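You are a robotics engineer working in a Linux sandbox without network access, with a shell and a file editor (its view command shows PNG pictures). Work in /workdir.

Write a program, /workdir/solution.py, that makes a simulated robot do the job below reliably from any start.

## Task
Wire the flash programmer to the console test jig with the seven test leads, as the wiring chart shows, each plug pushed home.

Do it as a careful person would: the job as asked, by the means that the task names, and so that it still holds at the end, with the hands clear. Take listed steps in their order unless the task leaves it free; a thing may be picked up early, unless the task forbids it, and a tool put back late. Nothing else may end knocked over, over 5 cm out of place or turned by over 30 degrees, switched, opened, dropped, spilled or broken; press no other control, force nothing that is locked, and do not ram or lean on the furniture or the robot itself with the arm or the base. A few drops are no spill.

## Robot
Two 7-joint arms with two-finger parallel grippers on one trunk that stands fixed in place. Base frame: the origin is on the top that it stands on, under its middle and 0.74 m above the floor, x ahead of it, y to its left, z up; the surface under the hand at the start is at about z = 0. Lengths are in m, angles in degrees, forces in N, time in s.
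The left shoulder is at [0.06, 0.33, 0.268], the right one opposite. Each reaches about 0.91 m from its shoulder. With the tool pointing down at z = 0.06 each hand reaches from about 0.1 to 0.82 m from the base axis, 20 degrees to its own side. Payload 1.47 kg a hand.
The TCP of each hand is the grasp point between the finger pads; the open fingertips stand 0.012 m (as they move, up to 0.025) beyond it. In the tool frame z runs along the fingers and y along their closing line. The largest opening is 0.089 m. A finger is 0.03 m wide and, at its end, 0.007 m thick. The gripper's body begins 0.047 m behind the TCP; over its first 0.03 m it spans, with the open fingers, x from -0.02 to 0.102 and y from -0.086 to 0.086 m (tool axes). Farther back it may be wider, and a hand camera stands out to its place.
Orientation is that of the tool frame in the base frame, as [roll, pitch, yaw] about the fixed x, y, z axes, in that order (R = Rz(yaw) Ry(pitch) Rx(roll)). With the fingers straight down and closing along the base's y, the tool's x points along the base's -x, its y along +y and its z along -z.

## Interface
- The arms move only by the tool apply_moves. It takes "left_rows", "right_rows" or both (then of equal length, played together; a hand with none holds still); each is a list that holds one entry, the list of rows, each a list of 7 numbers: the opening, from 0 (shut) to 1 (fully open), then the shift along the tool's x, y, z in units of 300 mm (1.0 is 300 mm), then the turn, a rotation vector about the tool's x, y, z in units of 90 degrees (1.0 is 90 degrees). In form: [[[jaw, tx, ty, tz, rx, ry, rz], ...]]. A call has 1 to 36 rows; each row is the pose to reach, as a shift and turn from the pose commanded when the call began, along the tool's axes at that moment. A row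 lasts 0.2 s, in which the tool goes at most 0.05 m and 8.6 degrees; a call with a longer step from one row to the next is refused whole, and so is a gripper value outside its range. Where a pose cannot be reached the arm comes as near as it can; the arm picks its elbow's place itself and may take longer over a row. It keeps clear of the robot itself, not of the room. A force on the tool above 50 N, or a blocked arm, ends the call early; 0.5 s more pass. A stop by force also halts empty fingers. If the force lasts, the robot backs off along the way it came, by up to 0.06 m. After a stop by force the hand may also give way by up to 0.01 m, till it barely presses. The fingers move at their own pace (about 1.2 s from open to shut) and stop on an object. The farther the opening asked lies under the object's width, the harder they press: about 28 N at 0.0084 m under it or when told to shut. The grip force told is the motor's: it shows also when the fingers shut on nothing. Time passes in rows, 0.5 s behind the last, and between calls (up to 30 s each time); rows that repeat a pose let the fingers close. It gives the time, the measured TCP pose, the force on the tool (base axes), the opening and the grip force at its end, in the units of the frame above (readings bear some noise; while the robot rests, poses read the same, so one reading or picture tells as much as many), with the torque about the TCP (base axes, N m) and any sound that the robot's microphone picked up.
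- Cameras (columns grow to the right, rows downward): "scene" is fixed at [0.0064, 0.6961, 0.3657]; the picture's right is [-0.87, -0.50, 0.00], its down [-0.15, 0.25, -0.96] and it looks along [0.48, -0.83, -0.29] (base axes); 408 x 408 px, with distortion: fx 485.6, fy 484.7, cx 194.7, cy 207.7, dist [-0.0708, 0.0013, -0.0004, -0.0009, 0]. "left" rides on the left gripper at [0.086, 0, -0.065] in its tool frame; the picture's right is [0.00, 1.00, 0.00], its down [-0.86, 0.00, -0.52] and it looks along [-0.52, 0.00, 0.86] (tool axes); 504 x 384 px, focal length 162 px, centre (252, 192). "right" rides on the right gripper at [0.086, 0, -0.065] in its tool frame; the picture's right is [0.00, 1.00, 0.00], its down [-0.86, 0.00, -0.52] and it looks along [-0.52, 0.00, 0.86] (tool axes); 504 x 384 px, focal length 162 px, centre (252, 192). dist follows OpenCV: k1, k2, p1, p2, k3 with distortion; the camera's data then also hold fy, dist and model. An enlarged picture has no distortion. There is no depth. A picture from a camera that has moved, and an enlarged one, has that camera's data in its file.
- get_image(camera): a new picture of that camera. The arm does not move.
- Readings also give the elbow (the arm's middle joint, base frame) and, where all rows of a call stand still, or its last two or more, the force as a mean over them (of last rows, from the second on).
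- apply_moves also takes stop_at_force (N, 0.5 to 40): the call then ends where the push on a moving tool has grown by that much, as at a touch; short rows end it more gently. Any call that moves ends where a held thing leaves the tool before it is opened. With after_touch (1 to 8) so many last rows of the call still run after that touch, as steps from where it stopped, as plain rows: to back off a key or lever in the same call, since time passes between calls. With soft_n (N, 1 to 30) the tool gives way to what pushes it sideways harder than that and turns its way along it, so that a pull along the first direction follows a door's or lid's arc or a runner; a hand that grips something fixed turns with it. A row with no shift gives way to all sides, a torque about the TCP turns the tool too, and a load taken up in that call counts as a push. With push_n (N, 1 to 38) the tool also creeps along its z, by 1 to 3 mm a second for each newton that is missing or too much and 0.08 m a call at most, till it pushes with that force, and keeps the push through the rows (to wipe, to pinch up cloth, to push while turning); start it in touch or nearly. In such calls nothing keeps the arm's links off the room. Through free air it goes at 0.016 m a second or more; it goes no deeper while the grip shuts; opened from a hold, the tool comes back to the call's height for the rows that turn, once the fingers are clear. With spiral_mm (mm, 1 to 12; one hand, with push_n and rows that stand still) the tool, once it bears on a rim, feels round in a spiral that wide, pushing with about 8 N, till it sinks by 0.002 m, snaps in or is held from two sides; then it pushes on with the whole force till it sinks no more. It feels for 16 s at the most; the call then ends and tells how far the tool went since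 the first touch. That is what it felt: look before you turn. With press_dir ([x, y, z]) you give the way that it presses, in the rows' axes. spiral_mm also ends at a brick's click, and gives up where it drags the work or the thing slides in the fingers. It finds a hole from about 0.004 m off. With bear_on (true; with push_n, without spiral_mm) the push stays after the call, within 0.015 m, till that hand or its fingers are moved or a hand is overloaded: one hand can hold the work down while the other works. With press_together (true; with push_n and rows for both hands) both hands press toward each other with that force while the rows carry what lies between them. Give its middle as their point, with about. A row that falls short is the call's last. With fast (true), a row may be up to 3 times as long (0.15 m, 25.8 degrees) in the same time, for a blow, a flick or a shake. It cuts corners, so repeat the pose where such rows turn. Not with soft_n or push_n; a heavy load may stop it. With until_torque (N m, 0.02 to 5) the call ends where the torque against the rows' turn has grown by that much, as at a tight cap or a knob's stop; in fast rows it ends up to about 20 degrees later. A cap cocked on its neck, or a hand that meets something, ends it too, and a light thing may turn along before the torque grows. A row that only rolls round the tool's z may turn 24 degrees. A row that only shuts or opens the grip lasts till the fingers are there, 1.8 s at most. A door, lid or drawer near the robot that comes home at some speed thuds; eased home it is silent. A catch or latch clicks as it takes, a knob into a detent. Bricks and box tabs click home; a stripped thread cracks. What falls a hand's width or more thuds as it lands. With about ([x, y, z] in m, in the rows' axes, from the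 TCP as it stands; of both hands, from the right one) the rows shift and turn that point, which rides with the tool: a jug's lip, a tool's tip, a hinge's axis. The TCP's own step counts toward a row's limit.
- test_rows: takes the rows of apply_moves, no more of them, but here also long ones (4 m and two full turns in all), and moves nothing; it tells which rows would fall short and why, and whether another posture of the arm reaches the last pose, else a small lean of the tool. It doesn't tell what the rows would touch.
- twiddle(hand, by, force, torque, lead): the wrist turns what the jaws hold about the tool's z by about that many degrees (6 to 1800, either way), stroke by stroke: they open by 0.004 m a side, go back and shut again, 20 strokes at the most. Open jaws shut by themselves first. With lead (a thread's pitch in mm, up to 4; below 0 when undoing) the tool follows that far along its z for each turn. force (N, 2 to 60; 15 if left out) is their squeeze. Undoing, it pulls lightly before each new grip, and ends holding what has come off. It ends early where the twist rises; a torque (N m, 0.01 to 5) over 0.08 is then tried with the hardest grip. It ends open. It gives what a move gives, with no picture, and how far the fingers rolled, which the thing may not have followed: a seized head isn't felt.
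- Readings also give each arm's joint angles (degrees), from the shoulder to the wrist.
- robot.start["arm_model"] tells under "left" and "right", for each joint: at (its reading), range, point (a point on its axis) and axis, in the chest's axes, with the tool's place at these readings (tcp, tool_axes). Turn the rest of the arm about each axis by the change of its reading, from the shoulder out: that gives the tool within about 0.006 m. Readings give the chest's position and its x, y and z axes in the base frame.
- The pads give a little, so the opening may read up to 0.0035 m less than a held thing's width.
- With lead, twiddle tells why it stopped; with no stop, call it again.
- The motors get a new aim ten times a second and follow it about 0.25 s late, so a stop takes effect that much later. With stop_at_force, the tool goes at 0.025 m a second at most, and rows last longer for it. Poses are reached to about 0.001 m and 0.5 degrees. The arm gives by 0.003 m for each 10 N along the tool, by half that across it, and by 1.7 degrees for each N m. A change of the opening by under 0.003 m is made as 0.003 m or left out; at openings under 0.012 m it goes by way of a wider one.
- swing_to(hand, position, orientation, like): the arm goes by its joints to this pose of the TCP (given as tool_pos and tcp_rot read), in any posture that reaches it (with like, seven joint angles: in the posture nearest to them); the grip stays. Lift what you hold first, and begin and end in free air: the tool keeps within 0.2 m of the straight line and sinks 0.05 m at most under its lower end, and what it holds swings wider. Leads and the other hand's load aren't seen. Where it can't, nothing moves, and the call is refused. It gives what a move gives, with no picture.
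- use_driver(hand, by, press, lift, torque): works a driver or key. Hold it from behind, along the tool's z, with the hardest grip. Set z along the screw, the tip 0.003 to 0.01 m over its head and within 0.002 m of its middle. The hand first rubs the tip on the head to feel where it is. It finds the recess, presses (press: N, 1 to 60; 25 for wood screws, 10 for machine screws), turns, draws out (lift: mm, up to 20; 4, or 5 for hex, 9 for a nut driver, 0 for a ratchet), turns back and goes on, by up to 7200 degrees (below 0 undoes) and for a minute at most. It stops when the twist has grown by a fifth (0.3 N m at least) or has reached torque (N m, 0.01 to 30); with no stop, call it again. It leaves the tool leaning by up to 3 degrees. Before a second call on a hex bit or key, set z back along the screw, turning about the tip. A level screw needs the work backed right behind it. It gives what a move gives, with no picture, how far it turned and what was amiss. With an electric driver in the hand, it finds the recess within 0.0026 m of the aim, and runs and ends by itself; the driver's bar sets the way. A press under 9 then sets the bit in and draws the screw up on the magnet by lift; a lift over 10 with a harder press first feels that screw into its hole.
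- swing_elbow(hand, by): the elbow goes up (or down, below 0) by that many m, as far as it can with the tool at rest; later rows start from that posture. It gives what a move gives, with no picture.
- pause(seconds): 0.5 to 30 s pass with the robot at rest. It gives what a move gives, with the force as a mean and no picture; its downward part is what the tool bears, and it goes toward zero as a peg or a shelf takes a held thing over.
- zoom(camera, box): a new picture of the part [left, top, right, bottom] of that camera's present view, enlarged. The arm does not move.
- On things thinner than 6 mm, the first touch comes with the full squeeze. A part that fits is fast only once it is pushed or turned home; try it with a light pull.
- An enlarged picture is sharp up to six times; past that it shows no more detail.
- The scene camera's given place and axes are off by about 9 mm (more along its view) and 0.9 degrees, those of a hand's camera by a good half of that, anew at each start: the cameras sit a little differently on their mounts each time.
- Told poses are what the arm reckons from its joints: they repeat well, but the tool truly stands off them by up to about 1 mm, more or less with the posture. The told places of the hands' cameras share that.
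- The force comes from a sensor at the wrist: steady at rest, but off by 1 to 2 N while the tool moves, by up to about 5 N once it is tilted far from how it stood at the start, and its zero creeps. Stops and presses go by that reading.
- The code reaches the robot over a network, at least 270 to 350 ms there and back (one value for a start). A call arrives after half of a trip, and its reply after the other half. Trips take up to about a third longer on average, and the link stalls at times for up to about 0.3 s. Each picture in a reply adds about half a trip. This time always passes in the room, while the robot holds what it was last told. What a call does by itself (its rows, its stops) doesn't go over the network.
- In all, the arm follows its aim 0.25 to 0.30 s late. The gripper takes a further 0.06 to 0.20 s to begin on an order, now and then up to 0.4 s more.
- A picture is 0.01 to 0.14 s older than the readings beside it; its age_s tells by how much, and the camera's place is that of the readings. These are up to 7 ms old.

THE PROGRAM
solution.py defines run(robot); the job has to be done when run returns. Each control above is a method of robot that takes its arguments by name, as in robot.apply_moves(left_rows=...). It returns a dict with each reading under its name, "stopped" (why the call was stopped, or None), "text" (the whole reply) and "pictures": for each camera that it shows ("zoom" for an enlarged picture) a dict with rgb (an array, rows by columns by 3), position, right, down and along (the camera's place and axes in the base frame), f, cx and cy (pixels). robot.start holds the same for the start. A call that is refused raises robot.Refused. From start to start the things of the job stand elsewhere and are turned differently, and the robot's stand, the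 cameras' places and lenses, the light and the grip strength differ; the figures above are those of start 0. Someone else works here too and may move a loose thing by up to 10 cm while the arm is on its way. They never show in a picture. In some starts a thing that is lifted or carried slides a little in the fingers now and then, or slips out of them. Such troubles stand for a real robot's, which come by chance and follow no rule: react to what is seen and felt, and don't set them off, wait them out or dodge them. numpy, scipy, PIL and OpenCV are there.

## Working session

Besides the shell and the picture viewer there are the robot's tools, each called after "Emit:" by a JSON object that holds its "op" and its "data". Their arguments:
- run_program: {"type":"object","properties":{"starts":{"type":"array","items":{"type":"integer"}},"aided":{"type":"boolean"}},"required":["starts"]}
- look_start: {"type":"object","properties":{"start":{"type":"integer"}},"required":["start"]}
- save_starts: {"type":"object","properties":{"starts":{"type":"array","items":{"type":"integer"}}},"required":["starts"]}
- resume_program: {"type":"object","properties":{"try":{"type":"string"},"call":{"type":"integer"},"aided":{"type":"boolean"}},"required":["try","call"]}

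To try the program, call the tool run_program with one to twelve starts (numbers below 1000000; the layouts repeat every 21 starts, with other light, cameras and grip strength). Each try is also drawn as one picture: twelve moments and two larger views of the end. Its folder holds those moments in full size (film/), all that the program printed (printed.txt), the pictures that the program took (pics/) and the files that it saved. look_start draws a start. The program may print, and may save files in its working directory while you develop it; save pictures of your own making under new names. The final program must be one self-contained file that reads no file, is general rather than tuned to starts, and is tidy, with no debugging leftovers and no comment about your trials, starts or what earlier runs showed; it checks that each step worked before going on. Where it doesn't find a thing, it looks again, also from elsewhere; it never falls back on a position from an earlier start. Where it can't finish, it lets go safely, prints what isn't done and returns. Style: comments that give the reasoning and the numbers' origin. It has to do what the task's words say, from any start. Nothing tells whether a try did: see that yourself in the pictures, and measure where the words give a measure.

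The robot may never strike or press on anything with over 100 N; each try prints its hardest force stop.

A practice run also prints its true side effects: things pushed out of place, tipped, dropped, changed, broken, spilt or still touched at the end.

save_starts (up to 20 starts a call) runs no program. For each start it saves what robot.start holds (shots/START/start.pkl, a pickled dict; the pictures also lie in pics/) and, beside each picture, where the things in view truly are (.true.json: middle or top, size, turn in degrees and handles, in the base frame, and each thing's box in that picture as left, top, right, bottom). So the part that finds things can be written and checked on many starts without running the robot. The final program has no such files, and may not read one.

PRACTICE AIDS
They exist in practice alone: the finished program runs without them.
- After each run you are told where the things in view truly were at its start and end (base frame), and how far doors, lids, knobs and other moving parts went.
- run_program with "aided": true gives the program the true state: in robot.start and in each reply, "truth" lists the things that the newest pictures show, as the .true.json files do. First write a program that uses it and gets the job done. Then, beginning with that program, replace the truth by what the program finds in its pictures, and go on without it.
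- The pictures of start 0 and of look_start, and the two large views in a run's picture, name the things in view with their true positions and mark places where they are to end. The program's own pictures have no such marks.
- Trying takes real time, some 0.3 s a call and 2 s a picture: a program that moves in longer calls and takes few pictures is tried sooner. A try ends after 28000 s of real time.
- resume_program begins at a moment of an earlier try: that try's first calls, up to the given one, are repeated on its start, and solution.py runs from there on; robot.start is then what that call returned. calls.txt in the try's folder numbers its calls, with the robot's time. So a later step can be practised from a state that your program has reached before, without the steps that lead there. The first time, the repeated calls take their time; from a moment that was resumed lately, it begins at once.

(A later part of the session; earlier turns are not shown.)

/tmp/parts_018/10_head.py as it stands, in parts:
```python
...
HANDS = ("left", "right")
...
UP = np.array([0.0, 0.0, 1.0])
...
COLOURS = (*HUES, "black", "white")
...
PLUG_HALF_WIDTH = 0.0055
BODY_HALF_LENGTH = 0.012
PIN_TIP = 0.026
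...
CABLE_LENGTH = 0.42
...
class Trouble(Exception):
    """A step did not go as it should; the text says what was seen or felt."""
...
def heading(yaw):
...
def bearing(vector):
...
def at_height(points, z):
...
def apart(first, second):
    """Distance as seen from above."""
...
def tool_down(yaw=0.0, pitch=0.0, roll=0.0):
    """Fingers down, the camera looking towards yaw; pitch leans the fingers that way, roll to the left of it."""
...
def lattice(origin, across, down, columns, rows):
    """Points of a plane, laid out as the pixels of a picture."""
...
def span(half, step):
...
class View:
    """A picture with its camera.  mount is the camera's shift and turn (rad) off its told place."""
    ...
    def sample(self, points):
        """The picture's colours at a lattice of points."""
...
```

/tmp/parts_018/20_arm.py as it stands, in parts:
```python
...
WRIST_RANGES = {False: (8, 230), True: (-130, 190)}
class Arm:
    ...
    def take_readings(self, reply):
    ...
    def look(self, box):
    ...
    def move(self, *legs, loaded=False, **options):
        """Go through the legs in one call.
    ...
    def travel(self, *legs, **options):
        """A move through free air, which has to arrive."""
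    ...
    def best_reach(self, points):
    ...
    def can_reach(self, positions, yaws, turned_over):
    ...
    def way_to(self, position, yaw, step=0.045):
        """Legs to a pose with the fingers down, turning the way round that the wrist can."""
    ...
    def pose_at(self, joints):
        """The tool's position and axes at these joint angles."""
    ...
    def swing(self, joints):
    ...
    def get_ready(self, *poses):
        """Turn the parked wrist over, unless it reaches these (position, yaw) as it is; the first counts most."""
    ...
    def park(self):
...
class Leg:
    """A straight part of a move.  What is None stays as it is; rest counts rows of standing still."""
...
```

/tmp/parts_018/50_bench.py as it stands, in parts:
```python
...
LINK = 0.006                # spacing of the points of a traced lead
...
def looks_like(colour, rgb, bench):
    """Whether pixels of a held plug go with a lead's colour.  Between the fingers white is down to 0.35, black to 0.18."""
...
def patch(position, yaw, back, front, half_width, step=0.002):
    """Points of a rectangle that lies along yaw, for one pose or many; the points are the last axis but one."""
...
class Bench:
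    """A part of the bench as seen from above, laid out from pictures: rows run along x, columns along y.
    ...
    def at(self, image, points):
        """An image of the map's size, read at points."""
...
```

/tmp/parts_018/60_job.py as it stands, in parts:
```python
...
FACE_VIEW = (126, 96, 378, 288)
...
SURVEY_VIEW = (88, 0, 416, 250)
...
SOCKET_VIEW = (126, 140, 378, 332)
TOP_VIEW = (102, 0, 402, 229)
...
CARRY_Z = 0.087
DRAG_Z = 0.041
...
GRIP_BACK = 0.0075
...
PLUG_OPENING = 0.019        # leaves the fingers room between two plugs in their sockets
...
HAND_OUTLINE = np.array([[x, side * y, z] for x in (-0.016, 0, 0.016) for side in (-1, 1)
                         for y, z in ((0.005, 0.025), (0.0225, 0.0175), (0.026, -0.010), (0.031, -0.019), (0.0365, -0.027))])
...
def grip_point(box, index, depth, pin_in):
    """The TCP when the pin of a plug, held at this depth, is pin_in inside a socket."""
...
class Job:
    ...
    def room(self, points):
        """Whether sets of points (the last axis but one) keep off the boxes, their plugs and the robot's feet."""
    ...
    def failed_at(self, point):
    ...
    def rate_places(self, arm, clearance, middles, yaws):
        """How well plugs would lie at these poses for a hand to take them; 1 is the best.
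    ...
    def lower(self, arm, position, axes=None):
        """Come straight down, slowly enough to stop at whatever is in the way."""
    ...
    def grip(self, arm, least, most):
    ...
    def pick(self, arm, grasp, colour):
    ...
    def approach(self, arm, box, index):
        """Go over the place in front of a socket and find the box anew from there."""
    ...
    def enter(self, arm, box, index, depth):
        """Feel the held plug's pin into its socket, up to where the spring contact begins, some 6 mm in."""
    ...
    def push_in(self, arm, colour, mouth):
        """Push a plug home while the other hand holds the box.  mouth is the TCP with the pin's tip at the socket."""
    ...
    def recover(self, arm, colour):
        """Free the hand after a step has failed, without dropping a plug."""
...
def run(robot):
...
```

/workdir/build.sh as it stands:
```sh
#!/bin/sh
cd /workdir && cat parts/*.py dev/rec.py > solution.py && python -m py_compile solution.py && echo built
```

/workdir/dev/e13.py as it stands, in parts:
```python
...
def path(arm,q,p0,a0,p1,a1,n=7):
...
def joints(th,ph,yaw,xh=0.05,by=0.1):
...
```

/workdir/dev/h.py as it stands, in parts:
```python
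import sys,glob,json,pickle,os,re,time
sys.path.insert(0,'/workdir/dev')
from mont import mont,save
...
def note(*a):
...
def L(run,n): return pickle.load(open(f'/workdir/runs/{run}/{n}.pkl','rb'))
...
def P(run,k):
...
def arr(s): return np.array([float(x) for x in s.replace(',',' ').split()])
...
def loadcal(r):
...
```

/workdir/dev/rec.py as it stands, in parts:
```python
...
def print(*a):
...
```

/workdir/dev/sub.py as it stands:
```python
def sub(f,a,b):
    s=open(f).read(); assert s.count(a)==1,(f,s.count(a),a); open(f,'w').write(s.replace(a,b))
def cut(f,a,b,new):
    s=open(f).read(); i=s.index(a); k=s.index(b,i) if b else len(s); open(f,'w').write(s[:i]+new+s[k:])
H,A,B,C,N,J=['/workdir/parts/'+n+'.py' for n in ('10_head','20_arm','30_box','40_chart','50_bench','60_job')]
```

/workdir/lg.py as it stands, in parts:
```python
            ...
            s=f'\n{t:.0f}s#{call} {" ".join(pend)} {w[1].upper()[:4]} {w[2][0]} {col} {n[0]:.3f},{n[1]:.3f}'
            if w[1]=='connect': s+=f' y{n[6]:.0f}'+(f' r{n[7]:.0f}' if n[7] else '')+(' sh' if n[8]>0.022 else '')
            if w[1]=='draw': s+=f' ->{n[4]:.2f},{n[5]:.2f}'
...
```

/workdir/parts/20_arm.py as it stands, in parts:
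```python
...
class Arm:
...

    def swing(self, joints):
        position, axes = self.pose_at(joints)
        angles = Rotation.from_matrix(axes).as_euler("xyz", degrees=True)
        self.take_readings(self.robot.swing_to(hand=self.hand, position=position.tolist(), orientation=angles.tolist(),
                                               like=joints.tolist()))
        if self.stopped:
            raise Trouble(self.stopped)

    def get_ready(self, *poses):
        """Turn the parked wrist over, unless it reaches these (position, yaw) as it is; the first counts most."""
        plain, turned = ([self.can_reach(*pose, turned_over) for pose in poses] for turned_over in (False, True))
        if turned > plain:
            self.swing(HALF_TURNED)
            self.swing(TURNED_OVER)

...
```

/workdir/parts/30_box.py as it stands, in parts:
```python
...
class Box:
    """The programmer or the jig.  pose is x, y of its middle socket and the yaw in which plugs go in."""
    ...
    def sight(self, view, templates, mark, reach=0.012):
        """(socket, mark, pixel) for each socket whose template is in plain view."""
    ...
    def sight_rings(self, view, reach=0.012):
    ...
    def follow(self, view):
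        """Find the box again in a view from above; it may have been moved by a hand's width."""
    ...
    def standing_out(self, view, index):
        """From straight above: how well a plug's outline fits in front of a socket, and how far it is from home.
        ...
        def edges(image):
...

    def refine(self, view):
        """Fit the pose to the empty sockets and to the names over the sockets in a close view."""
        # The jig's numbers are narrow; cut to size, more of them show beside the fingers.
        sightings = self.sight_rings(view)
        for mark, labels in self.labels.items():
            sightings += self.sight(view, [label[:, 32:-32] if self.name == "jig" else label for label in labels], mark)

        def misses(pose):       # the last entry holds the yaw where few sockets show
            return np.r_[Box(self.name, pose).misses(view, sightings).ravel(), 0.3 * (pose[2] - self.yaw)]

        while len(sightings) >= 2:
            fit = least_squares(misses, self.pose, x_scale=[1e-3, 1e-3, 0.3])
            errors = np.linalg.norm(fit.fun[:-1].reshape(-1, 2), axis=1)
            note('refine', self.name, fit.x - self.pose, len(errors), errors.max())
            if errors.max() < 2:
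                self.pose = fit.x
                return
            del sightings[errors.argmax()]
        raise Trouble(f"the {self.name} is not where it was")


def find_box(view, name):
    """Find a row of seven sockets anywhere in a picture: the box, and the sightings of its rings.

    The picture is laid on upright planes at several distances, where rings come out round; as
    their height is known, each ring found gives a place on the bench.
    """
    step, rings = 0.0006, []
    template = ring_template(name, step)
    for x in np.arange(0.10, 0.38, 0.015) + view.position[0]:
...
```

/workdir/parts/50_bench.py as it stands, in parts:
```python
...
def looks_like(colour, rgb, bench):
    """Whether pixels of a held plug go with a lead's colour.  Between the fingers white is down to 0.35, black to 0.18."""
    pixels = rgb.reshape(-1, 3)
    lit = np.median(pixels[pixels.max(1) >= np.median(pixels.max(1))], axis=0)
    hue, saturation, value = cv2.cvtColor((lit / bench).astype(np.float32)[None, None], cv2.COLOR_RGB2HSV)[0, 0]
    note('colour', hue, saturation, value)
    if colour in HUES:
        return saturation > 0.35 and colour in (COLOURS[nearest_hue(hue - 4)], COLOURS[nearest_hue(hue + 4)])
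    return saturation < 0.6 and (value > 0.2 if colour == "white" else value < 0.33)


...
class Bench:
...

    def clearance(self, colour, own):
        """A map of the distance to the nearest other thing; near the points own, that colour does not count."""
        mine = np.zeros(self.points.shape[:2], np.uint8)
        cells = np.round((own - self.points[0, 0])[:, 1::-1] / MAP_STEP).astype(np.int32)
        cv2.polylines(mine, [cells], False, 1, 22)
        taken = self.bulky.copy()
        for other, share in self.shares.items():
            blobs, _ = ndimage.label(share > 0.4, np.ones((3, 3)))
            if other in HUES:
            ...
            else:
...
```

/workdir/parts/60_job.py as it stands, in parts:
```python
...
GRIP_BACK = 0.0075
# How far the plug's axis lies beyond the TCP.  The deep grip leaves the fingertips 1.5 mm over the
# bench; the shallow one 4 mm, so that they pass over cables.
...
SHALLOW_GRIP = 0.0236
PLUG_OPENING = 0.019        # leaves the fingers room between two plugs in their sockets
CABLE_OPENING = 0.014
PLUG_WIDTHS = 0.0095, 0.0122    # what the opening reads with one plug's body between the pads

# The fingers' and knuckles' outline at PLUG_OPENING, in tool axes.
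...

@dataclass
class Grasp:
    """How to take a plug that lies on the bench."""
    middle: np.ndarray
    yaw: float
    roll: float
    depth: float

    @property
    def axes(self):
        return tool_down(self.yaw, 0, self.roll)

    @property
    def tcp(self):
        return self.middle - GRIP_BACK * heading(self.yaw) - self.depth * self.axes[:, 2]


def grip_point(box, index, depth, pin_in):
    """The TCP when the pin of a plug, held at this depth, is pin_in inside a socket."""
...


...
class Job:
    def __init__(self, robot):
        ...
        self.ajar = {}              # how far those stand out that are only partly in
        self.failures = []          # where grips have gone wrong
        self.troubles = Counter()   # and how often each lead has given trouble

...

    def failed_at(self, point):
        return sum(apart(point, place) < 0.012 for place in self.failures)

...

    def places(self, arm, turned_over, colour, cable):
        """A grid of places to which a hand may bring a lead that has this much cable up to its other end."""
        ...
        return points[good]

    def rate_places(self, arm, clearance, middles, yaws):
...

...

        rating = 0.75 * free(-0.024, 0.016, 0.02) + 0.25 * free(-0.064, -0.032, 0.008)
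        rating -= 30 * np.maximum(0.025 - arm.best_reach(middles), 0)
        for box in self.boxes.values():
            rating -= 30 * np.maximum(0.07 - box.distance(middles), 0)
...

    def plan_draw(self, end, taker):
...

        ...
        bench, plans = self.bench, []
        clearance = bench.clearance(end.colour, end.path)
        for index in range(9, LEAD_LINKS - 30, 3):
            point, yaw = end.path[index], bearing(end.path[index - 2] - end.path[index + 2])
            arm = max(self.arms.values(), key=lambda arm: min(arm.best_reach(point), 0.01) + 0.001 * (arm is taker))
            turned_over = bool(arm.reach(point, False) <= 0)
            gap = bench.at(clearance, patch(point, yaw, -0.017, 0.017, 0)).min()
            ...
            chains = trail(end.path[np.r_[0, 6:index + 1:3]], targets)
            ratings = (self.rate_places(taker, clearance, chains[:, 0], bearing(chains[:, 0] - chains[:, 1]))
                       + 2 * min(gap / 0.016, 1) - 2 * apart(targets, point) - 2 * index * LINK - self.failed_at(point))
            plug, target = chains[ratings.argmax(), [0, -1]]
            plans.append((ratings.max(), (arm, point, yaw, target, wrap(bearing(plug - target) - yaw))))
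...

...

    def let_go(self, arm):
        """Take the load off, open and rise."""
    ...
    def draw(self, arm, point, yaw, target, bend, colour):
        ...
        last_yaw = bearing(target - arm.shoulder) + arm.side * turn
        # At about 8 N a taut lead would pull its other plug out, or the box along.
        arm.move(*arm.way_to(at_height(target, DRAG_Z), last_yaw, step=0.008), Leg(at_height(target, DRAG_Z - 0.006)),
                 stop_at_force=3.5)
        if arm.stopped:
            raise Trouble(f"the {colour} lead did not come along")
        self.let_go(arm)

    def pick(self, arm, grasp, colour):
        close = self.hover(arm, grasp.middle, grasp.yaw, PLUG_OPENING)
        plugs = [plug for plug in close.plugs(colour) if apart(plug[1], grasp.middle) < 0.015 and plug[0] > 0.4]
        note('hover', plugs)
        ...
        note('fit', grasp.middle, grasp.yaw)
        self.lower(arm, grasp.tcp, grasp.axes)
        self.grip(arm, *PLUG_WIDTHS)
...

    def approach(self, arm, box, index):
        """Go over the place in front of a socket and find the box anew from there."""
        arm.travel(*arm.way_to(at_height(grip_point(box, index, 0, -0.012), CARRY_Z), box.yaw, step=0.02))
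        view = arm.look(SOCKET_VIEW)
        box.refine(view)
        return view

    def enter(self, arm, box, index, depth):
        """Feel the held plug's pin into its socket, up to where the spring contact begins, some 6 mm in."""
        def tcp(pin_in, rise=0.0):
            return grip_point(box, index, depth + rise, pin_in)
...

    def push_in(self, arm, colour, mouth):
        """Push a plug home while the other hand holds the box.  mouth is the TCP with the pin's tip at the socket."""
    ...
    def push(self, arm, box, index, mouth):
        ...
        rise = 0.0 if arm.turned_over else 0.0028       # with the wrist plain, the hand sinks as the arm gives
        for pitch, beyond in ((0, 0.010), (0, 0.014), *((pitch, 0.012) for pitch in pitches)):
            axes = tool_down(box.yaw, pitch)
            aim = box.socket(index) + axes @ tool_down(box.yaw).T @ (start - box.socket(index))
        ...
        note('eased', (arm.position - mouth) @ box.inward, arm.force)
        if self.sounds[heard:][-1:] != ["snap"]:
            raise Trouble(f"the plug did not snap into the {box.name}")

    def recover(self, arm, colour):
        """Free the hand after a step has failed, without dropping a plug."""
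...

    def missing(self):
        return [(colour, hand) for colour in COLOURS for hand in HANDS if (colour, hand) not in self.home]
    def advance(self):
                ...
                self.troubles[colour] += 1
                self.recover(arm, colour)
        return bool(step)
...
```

```bash
cd /workdir && python - <<'EOF'
import sys; sys.path.insert(0,'/workdir/dev')
from sub import *
cut(B,"    def refine(self, view):","def find_box",'''    def refine(self, view, near=None):
        """Fit the pose to the empty sockets and to the sockets' names in a close view, most closely round socket near."""
        # The jig's numbers are narrow; cut to size, more of them show beside and between the fingers.
        sightings = self.sight_rings(view)
        for mark, labels in self.labels.items():
            sightings += self.sight(view, [label[:, 32:-32] if self.name == "jig" else label for label in labels], mark)

        def fitted(weights):    # the last entry holds the yaw where few sockets show
            return least_squares(lambda pose: np.r_[(Box(self.name, pose).misses(view, sightings) * weights).ravel(),
                                                    0.3 * (pose[2] - self.yaw)], self.pose, x_scale=[1e-3, 1e-3, 0.3])

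        while len(sightings) >= 2:
            errors = np.linalg.norm(fitted(1).fun[:-1].reshape(-1, 2), axis=1)
            if errors.max() < 2:
                pose = fitted(1 if near is None else [[1 / np.hypot(1, index - near)] for index, _, _ in sightings]).x
                note('refine', self.name, pose - self.pose, len(errors), errors.max())
                self.pose = pose
                return
            del sightings[errors.argmax()]
        raise Trouble(f"the {self.name} is not where it was")


''')
sub(N,"return saturation > 0.35 and colour in","return saturation > 0.22 and colour in")
sub(N,'''    def clearance(self, colour, own):''','''    def hemmed_in(self, colour, middle, yaw):
        """Whether another lead crosses over a plug, and whether something thicker than a cable lies where the fingers go."""
        taken = self.clearance(colour, np.array([middle + PIN_TIP * heading(yaw), middle - 0.045 * heading(yaw)])) == 0
        thick = ndimage.minimum_filter(taken, 7)
        return (self.at(taken.astype(np.float32), patch(middle, yaw, -0.022, 0.008, 0.001, 0.001)).max() > 0.9,
                self.at(thick.astype(np.float32), patch(middle, yaw, -0.026, 0.012, 0.022)).max() > 0)

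    def clearance(self, colour, own):''')
cut(A,"    def swing(self, joints):","    def get_ready",'''    def swing(self, joints, splits=2):
        """Go to a posture; where the robot finds no way, in two halves."""
        position, axes = self.pose_at(joints)
        angles = Rotation.from_matrix(axes).as_euler("xyz", degrees=True)
        try:
            self.take_readings(self.robot.swing_to(hand=self.hand, position=position.tolist(), orientation=angles.tolist(),
                                                   like=joints.tolist()))
        except self.robot.Refused:
            if not splits:
                raise
            self.swing((self.joints + joints) / 2, splits - 1)
            self.swing(joints, splits - 1)
        if self.stopped:
            raise Trouble(self.stopped)

''')
cut(J,"# How far the plug's axis lies beyond the TCP.","PLUG_OPENING =",'''GRIP_DEPTH = 0.022          # from the TCP to the plug's axis, which leaves the fingertips 2.5 mm over the bench
''')
sub(J,"PLUG_WIDTHS = 0.0095, 0.0122    # what the opening reads with one plug's body between the pads\n",
"""# What the opening reads with one plug between the pads: at least, at most, and at most if it is held by its edges.
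PLUG_WIDTHS = 0.0095, 0.0122, 0.0162
TAUT = 3.2                  # N; a lead that pulls with 5 N drags a box along, and with 8 N its other plug out
""")
cut(J,"@dataclass\nclass Grasp:","def grip_point",'''@dataclass
class Grasp:
    """How to take a plug that lies on the bench; bold, if it is to be tried in spite of what lies against it."""
    middle: np.ndarray
    yaw: float
    roll: float = 0.0
    bold: bool = False

    @property
    def axes(self):
        return tool_down(self.yaw, 0, self.roll)

    @property
    def tcp(self):
        return self.middle - GRIP_BACK * heading(self.yaw) - GRIP_DEPTH * self.axes[:, 2]


''')
cut(J,"    def failed_at(self, point):","    def places",'''    def failed_at(self, points, within=0.012):
        return sum(apart(points, place) < within for place in self.failures)

    def plug_grasp(self, arm, end, bold):
        """The way to take a plug where it lies, or None."""
        if bold or not (any(self.bench.hemmed_in(end.colour, end.position, end.yaw)) or self.failed_at(end.position)):
            for roll in (0, 10, -10):       # leaning the hand away gets it nearer to a box
                grasp = Grasp(end.position, end.yaw, roll, bold)
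                if (any(arm.can_reach(grasp.tcp, end.yaw, turned_over) for turned_over in WRIST_RANGES)
                        and self.room(grasp.tcp + 0.0015 * UP + HAND_OUTLINE @ grasp.axes.T)):
                    return grasp
        note('NOGRASP', end.colour, end.position, *[w for w, f in zip(('covered', 'crowded', 'reach', 'failed'), (*self.bench.hemmed_in(end.colour, end.position, end.yaw), arm.best_reach(end.position) < 0, self.failed_at(end.position))) if f])
        return None

''')
sub(J,"        rating -= 30 * np.maximum(0.025 - arm.best_reach(middles), 0)\n","        rating -= 30 * np.maximum(0.025 - arm.best_reach(middles), 0) + 0.4 * self.failed_at(middles, 0.025)\n")
sub(J,"""        clearance = bench.clearance(end.colour, end.path)
        for index""","""        clearance = bench.clearance(end.colour, end.path)
        # Dragged across a lead that is fast at both ends, a cable hitches round it.
        fast = [colour for colour in COLOURS if all((colour, hand) in self.home for hand in HANDS)]
        loops = ndimage.maximum_filter(sum((bench.shares[colour] for colour in fast), 0 * clearance), 5)
        for index""")
cut(J,"            ratings = (self.rate_places(taker","            plug, target =",'''            ways = point + np.linspace(0.05, 1, 40)[:, None, None] * (targets - point)
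            ratings = (self.rate_places(taker, clearance, chains[:, 0], bearing(chains[:, 0] - chains[:, 1]))
                       + np.minimum(apart(chains[:, 0], end.position) / 0.03, 1) - 0.5 * (bench.at(loops, ways).max(0) > 0.6)
                       + 2 * min(gap / 0.016, 1) - 2 * apart(targets, point) - 3 * index * LINK - self.failed_at(point))
''')
sub(J,"""        # At about 8 N a taut lead would pull its other plug out, or the box along.
        arm.move(*arm.way_to(at_height(target, DRAG_Z), last_yaw, step=0.008), Leg(at_height(target, DRAG_Z - 0.006)),
                 stop_at_force=3.5)
        if arm.stopped:
            raise Trouble(f"the {colour} lead did not come along")
""","""        self.carry(arm, *arm.way_to(at_height(target, DRAG_Z), last_yaw, step=0.008), Leg(at_height(target, DRAG_Z - 0.006)))
""")
sub(J,"""    def let_go(self, arm):""","""    def carry(self, arm, *legs):
        \"\"\"Move with a lead in the fingers, and stop if it comes taut.\"\"\"
        arm.move(*legs, stop_at_force=TAUT)
        if arm.stopped:
            raise Trouble(f"the lead in the {arm.hand} hand did not come along")

    def let_go(self, arm):""")
sub(J,"""    def pick(self, arm, grasp, colour):
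""","""    def pick(self, arm, grasp, colour):
        \"\"\"Take a plug from the bench.  Returns how far its axis lies beyond the TCP.\"\"\"
""")
cut(J,"        self.lower(arm, grasp.tcp, grasp.axes)","    def approach",'''        if close.hemmed_in(colour, grasp.middle, grasp.yaw)[0] and not grasp.bold:
            raise Trouble(f"another lead hangs over the {colour} plug")
        # A bent cable tips its plug.  Held loosely and pressed onto the bench, the plug comes level.
        self.lower(arm, grasp.tcp + 0.003 * UP, grasp.axes)
        arm.move(Leg(opening=0.0092, rest=2), Leg(grasp.tcp - 0.0035 * UP, step=0.002, rest=2), loaded=True)
        note('press', arm.position[2] - grasp.tcp[2], arm.width, arm.force)
        self.grip(arm, PLUG_WIDTHS[0], PLUG_WIDTHS[2 if grasp.bold or self.troubles[colour] > 1 else 1])
        arm.carrying = True
        depth = (arm.width / 2 - arm.position[2]) / grasp.axes[2, 2]
        arm.move(Leg(arm.position + 0.006 * UP, step=0.005, rest=1), loaded=True)
        return depth

    def put_down(self, arm, colour, near):
        """Carry the held plug to a bare spot, drawing its cable out straight behind it."""
        clearance = self.bench.clearance(colour, np.array([arm.position, arm.position + 0.04 * arm.axes[:, 0]]))
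        places = self.places(arm, arm.turned_over, colour, CABLE_LENGTH)
        yaws = arm.side * np.arange(45.0, 136, 15)[:, None]
        ratings = (self.rate_places(arm, clearance, places, yaws) + arm.can_reach(places, yaws, arm.turned_over)
                   - 2 * apart(places, near) + arm.side * places[:, 1] - np.abs(yaws - arm.side * 80) / 400)
        turn, place = np.unravel_index(ratings.argmax(), ratings.shape)
        spot = Grasp(places[place], yaws[turn, 0])
        note('put down', spot.middle, spot.yaw, ratings.max())
        self.carry(arm, *arm.way_to(at_height(spot.tcp - 0.02 * heading(spot.yaw), CARRY_Z), spot.yaw, step=0.012),
                   Leg(spot.tcp + 0.015 * UP, step=0.012))

    def connect(self, arm, middle, grasp, colour):
        """Take a plug and push it home."""
        box, index = self.boxes[arm.hand], self.wiring[colour][arm.hand]
        arm.get_ready((grasp.tcp, grasp.yaw), (grip_point(box, index, 0, 0), box.yaw))
        depth = self.pick(arm, grasp, colour)
        view = self.approach(arm, box, index)
        held = lattice(arm.position + (depth - 0.003) * arm.axes[:, 2], arm.axes[:, 1], arm.axes[:, 0],
                       span(0.002, 0.0005), span(0.013, 0.0005))
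        if not looks_like(colour, view.sample(held), arm.bench_colour):
            raise Trouble(f"the plug in the {arm.hand} hand does not look {colour}")
        self.enter(arm, box, index, depth)
        self.push_in(arm, colour, grip_point(box, index, depth, 0))

    def push_again(self, arm, middle, gap, colour):
        """Take a plug that stands out of its socket, and push it home.  Within 3 mm it has snapped already."""
        box, index = self.boxes[arm.hand], self.wiring[colour][arm.hand]
        arm.get_ready((middle, box.yaw))
        arm.move(Leg(opening=PLUG_OPENING))
        self.approach(arm, box, index)
        self.lower(arm, grip_point(box, index, GRIP_DEPTH, PIN_TIP - BODY_HALF_LENGTH - gap - 0.001), tool_down(box.yaw))
        self.grip(arm, PLUG_WIDTHS[0], PLUG_WIDTHS[2])
        arm.carrying = gap > 0.003
        self.push_in(arm, colour, grip_point(box, index, GRIP_DEPTH, -0.001))

''')
sub(J,"""        arm.travel(*arm.way_to(at_height(grip_point(box, index, 0, -0.012), CARRY_Z), box.yaw, step=0.02))
        view = arm.look(SOCKET_VIEW)
        box.refine(view)
""","""        self.carry(arm, *arm.way_to(at_height(grip_point(box, index, 0, -0.012), CARRY_Z), box.yaw, step=0.012))
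        view = arm.look(SOCKET_VIEW)
        box.refine(view, index)
""")
cut(J,"        def tcp(pin_in, rise=0.0):","    def push_in",'''        def tcp(pin_in, aside, rise):
            return grip_point(box, index, depth + rise / 1000, pin_in) + aside / 1000 * box.rightward

        self.lower(arm, tcp(-0.007, 0, 1), tool_down(box.yaw))
        # The socket's chamfer takes the pin from 1.5 mm off.  These places, in mm aside and up, are tried in turn.
        misses = []
        for place in ((0, 1), (0, -2), (0, 4), (2.3, 1), (-2.3, 1), (0, -5), (2.3, -2), (-2.3, -2), (0, 7)):
            arm.move(Leg(tcp(-0.004, *place), step=0.005), Leg(tcp(0.0085, *place), step=0.002, rest=2), stop_at_force=8)
            pin_in = (arm.position - tcp(0, 0, 0)) @ box.inward
            note('entry', index, place[1] / 1000, pin_in, (arm.position - tcp(0, 0, 0)) @ box.rightward, (arm.position - tcp(0, 0, 0))[2], arm.force)
            if arm.width < PLUG_WIDTHS[0]:
                raise Trouble(f"the plug has slipped from the {arm.hand} fingers")
            if pin_in > 0.004 or misses and pin_in > np.median(misses) + 0.003:
                return
            misses.append(pin_in)
            arm.move(Leg(tcp(-0.005, *place), step=0.005), loaded=True)
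        arm.move(Leg(tcp(-0.012, 0, 1), step=0.005), loaded=True)
        raise Trouble(f"the pin did not find its socket in the {box.name}")

''')
sub(J,"""        for pitch, beyond in ((0, 0.010), (0, 0.014), *((pitch, 0.012) for pitch in pitches)):
""","""        stages = [(0, 0.010), (0, 0.014), *((pitch, 0.012) for pitch in pitches)] if arm.carrying else [(0, 0.012)]
        for pitch, beyond in stages:
""")
sub(J,"""        if self.sounds[heard:][-1:] != ["snap"]:""","""        if arm.carrying and self.sounds[heard:][-1:] != ["snap"]:""")
cut(J,"    def recover(self, arm, colour):","    def missing",'''    def recover(self, arm, colour, origin):
        """Free the hand after a step has failed.  A plug is laid down towards where it came from, as its lead is slack there."""
        if arm.carrying and arm.width > 0.002:
            try:
                self.put_down(arm, colour, (origin + arm.position) / 2)
            except (Trouble, self.robot.Refused) as trouble:
                print(f"Laying the {colour} plug down where it is: {trouble}")
            arm.move(Leg(at_height(arm.position, GRIP_DEPTH + PLUG_HALF_WIDTH + 0.002), step=0.005), stop_at_force=5)
        self.let_go(arm)

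    def inspect(self, arm):
        """Check the plugs of this hand's box: aslant for sockets that are empty, from above for plugs that stand out."""
        box = self.boxes[arm.hand]
        box.follow(arm.look(SURVEY_VIEW))
        arm.travel(Leg(at_height(box.pose, 0.135) + 0.07 * box.inward, tool_down(0), 0.0, rest=1))
        top = arm.look(TOP_VIEW)
        box.follow(top)
        arm.travel(Leg(at_height(box.pose, 0.11), rest=1))
        front = arm.look(FACE_VIEW)
        arm.park()
        box.refine(front)
        empty = [index for index, _, _ in box.sight_rings(front, 0.004)]
        for colour in COLOURS:
            plug, index = (colour, arm.hand), self.wiring[colour][arm.hand]
            fit, gap = box.standing_out(top, index)
            shown = fit > 0.22      # a plug scores 0.3 and more, an empty place 0.1
            note('inspect', plug, plug in self.home, index in empty, fit, gap)
            if plug not in self.home or shown and index not in empty and gap < (0.003 if plug in self.firmed else 0.001):
                continue
            print(f"The {colour} plug does not look home in the {box.name}.")
            self.home.remove(plug)
            if shown or index not in empty:     # where the two pictures disagree, the fingers will tell
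                self.ajar[plug] = gap * shown
                self.firmed.add(plug)
            self.troubles[colour] += 1

''')
sub(J,"self.recover(arm, colour)","self.recover(arm, colour, place)")
sub(J,"""        self.failures = []  ""","""        self.firmed = set()         # and which have had their second push
        self.failures = []  """)
EOF
sed -i "s/+(' sh' if n\[8\]>0.022 else '')/+(' BOLD' if 'bold=True' in l else '')/" lg.py
./build.sh; cat >> dev/h.py <<'EOF'
EOF
python -m dev.e1; cat > dev/e6.py <<'EOF'
from dev.h import *
from multiprocessing import Pool
def f(run):
    M,boxes=loadcal(run); D=L(run,'surveys'); out=[];n=0
    for l in open(f'runs/{run}/log.txt'):
        w=l.split()
        if l.startswith('SURVEY'):
            for h in HANDS: boxes[h].pose=D[int(w[1])]['poses'][h]
        elif l.startswith('STEP'): col=re.findall(r"'(\w+)'\]$",l.strip())[0]
        elif ' pic ' in l: pic=w
        elif l.startswith('fit'):
            m=arr(re.findall(r'\[([^\]]*)\]',l)[0]); n+=1
            c=Bench([View(P(run,int(pic[2])),M[pic[3]])],boxes,m,0.08,0.08)
            if c.hemmed_in(col,m,float(w[-1]))[0]: out.append(f'{run[:3]}_{run[9:]}:{pic[0][1:]}')
    return out
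print(' '.join(sum(Pool(6).map(f,[d[5:] for d in sorted(glob.glob('runs/018*'))]),[])))
EOF
python -m dev.e6 > /tmp/o; cat /tmp/o; python -m dev.pv $(cat /tmp/o)
```

```text
built
017_start8 connect left (array([0.3782, 0.1961, 0.0055]), Grasp(middle=array([0.3782, 0.1961, 0.0055]), yaw=np.float64(78.0), roll=-10, bold=False), 'white')
017_start3 draw right (array([ 0.3481, -0.0303,  0.0055]), np.float64(-81.0000000000001), array([0.19  , 0.07  , 0.0055]), np.float64(33.55875537279286), 'orange')
017_start9 draw left (array([0.4092, 0.0715, 0.0055]), np.float64(82.49897121121656), array([0.22  , 0.01  , 0.0055]), np.float64(-54.1939065111569), 'blue')
017_start8 draw right (array([0.3083, 0.0166, 0.0055]), np.float64(-76.50102878878349), array([0.25  , 0.03  , 0.0055]), np.float64(27.126628195981795), 'orange')
018_110:66 018_110:152 018_116:111
```

View /workdir/view/a.png

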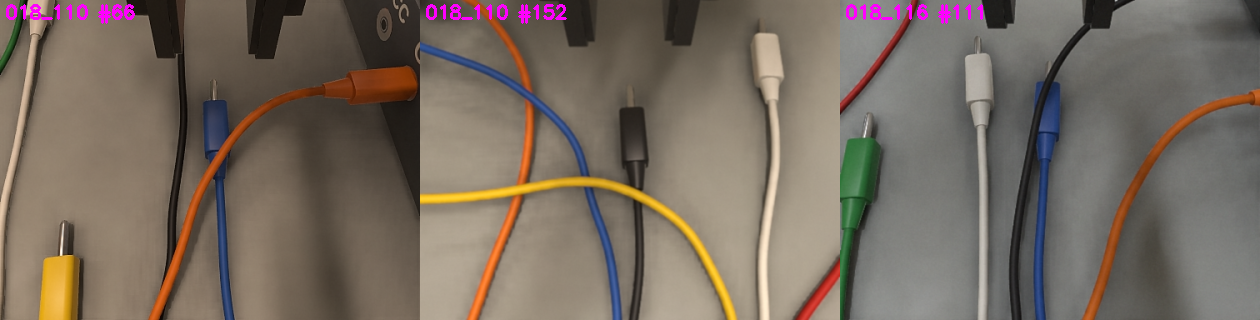

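```bash
cd /workdir && python - <<'EOF'
import sys; sys.path.insert(0,'/workdir/dev')
from sub import *
cut(N,"        thick = ndimage.minimum_filter(taken, 7)","    def clearance",'''        thick = ndimage.minimum_filter(taken, 7)
        crossed = self.at(taken.astype(np.float32), patch(middle, yaw, -0.022, 0.008, 0.001, 0.001)).max() > 0.9
        # In the hand's shadow a white lead shows only as a break in the plug's own colour.
        own = self.at(ndimage.maximum_filter(self.shares[colour], 2), patch(middle, yaw, -0.019, 0.008, 0, 0.001))
        return (crossed or colour != "white" and own.min() < 0.1,
                self.at(thick.astype(np.float32), patch(middle, yaw, -0.026, 0.012, 0.022)).max() > 0)

''')
EOF
./build.sh; python -m dev.e6 > /tmp/o; cat /tmp/o; python -m dev.pv $(cat /tmp/o | sed 's/018_110:66\|018_110:152\|018_116:111//g')
```

```text
built
018_110:66 018_110:152 018_111:224 018_114:182 018_116:111
```

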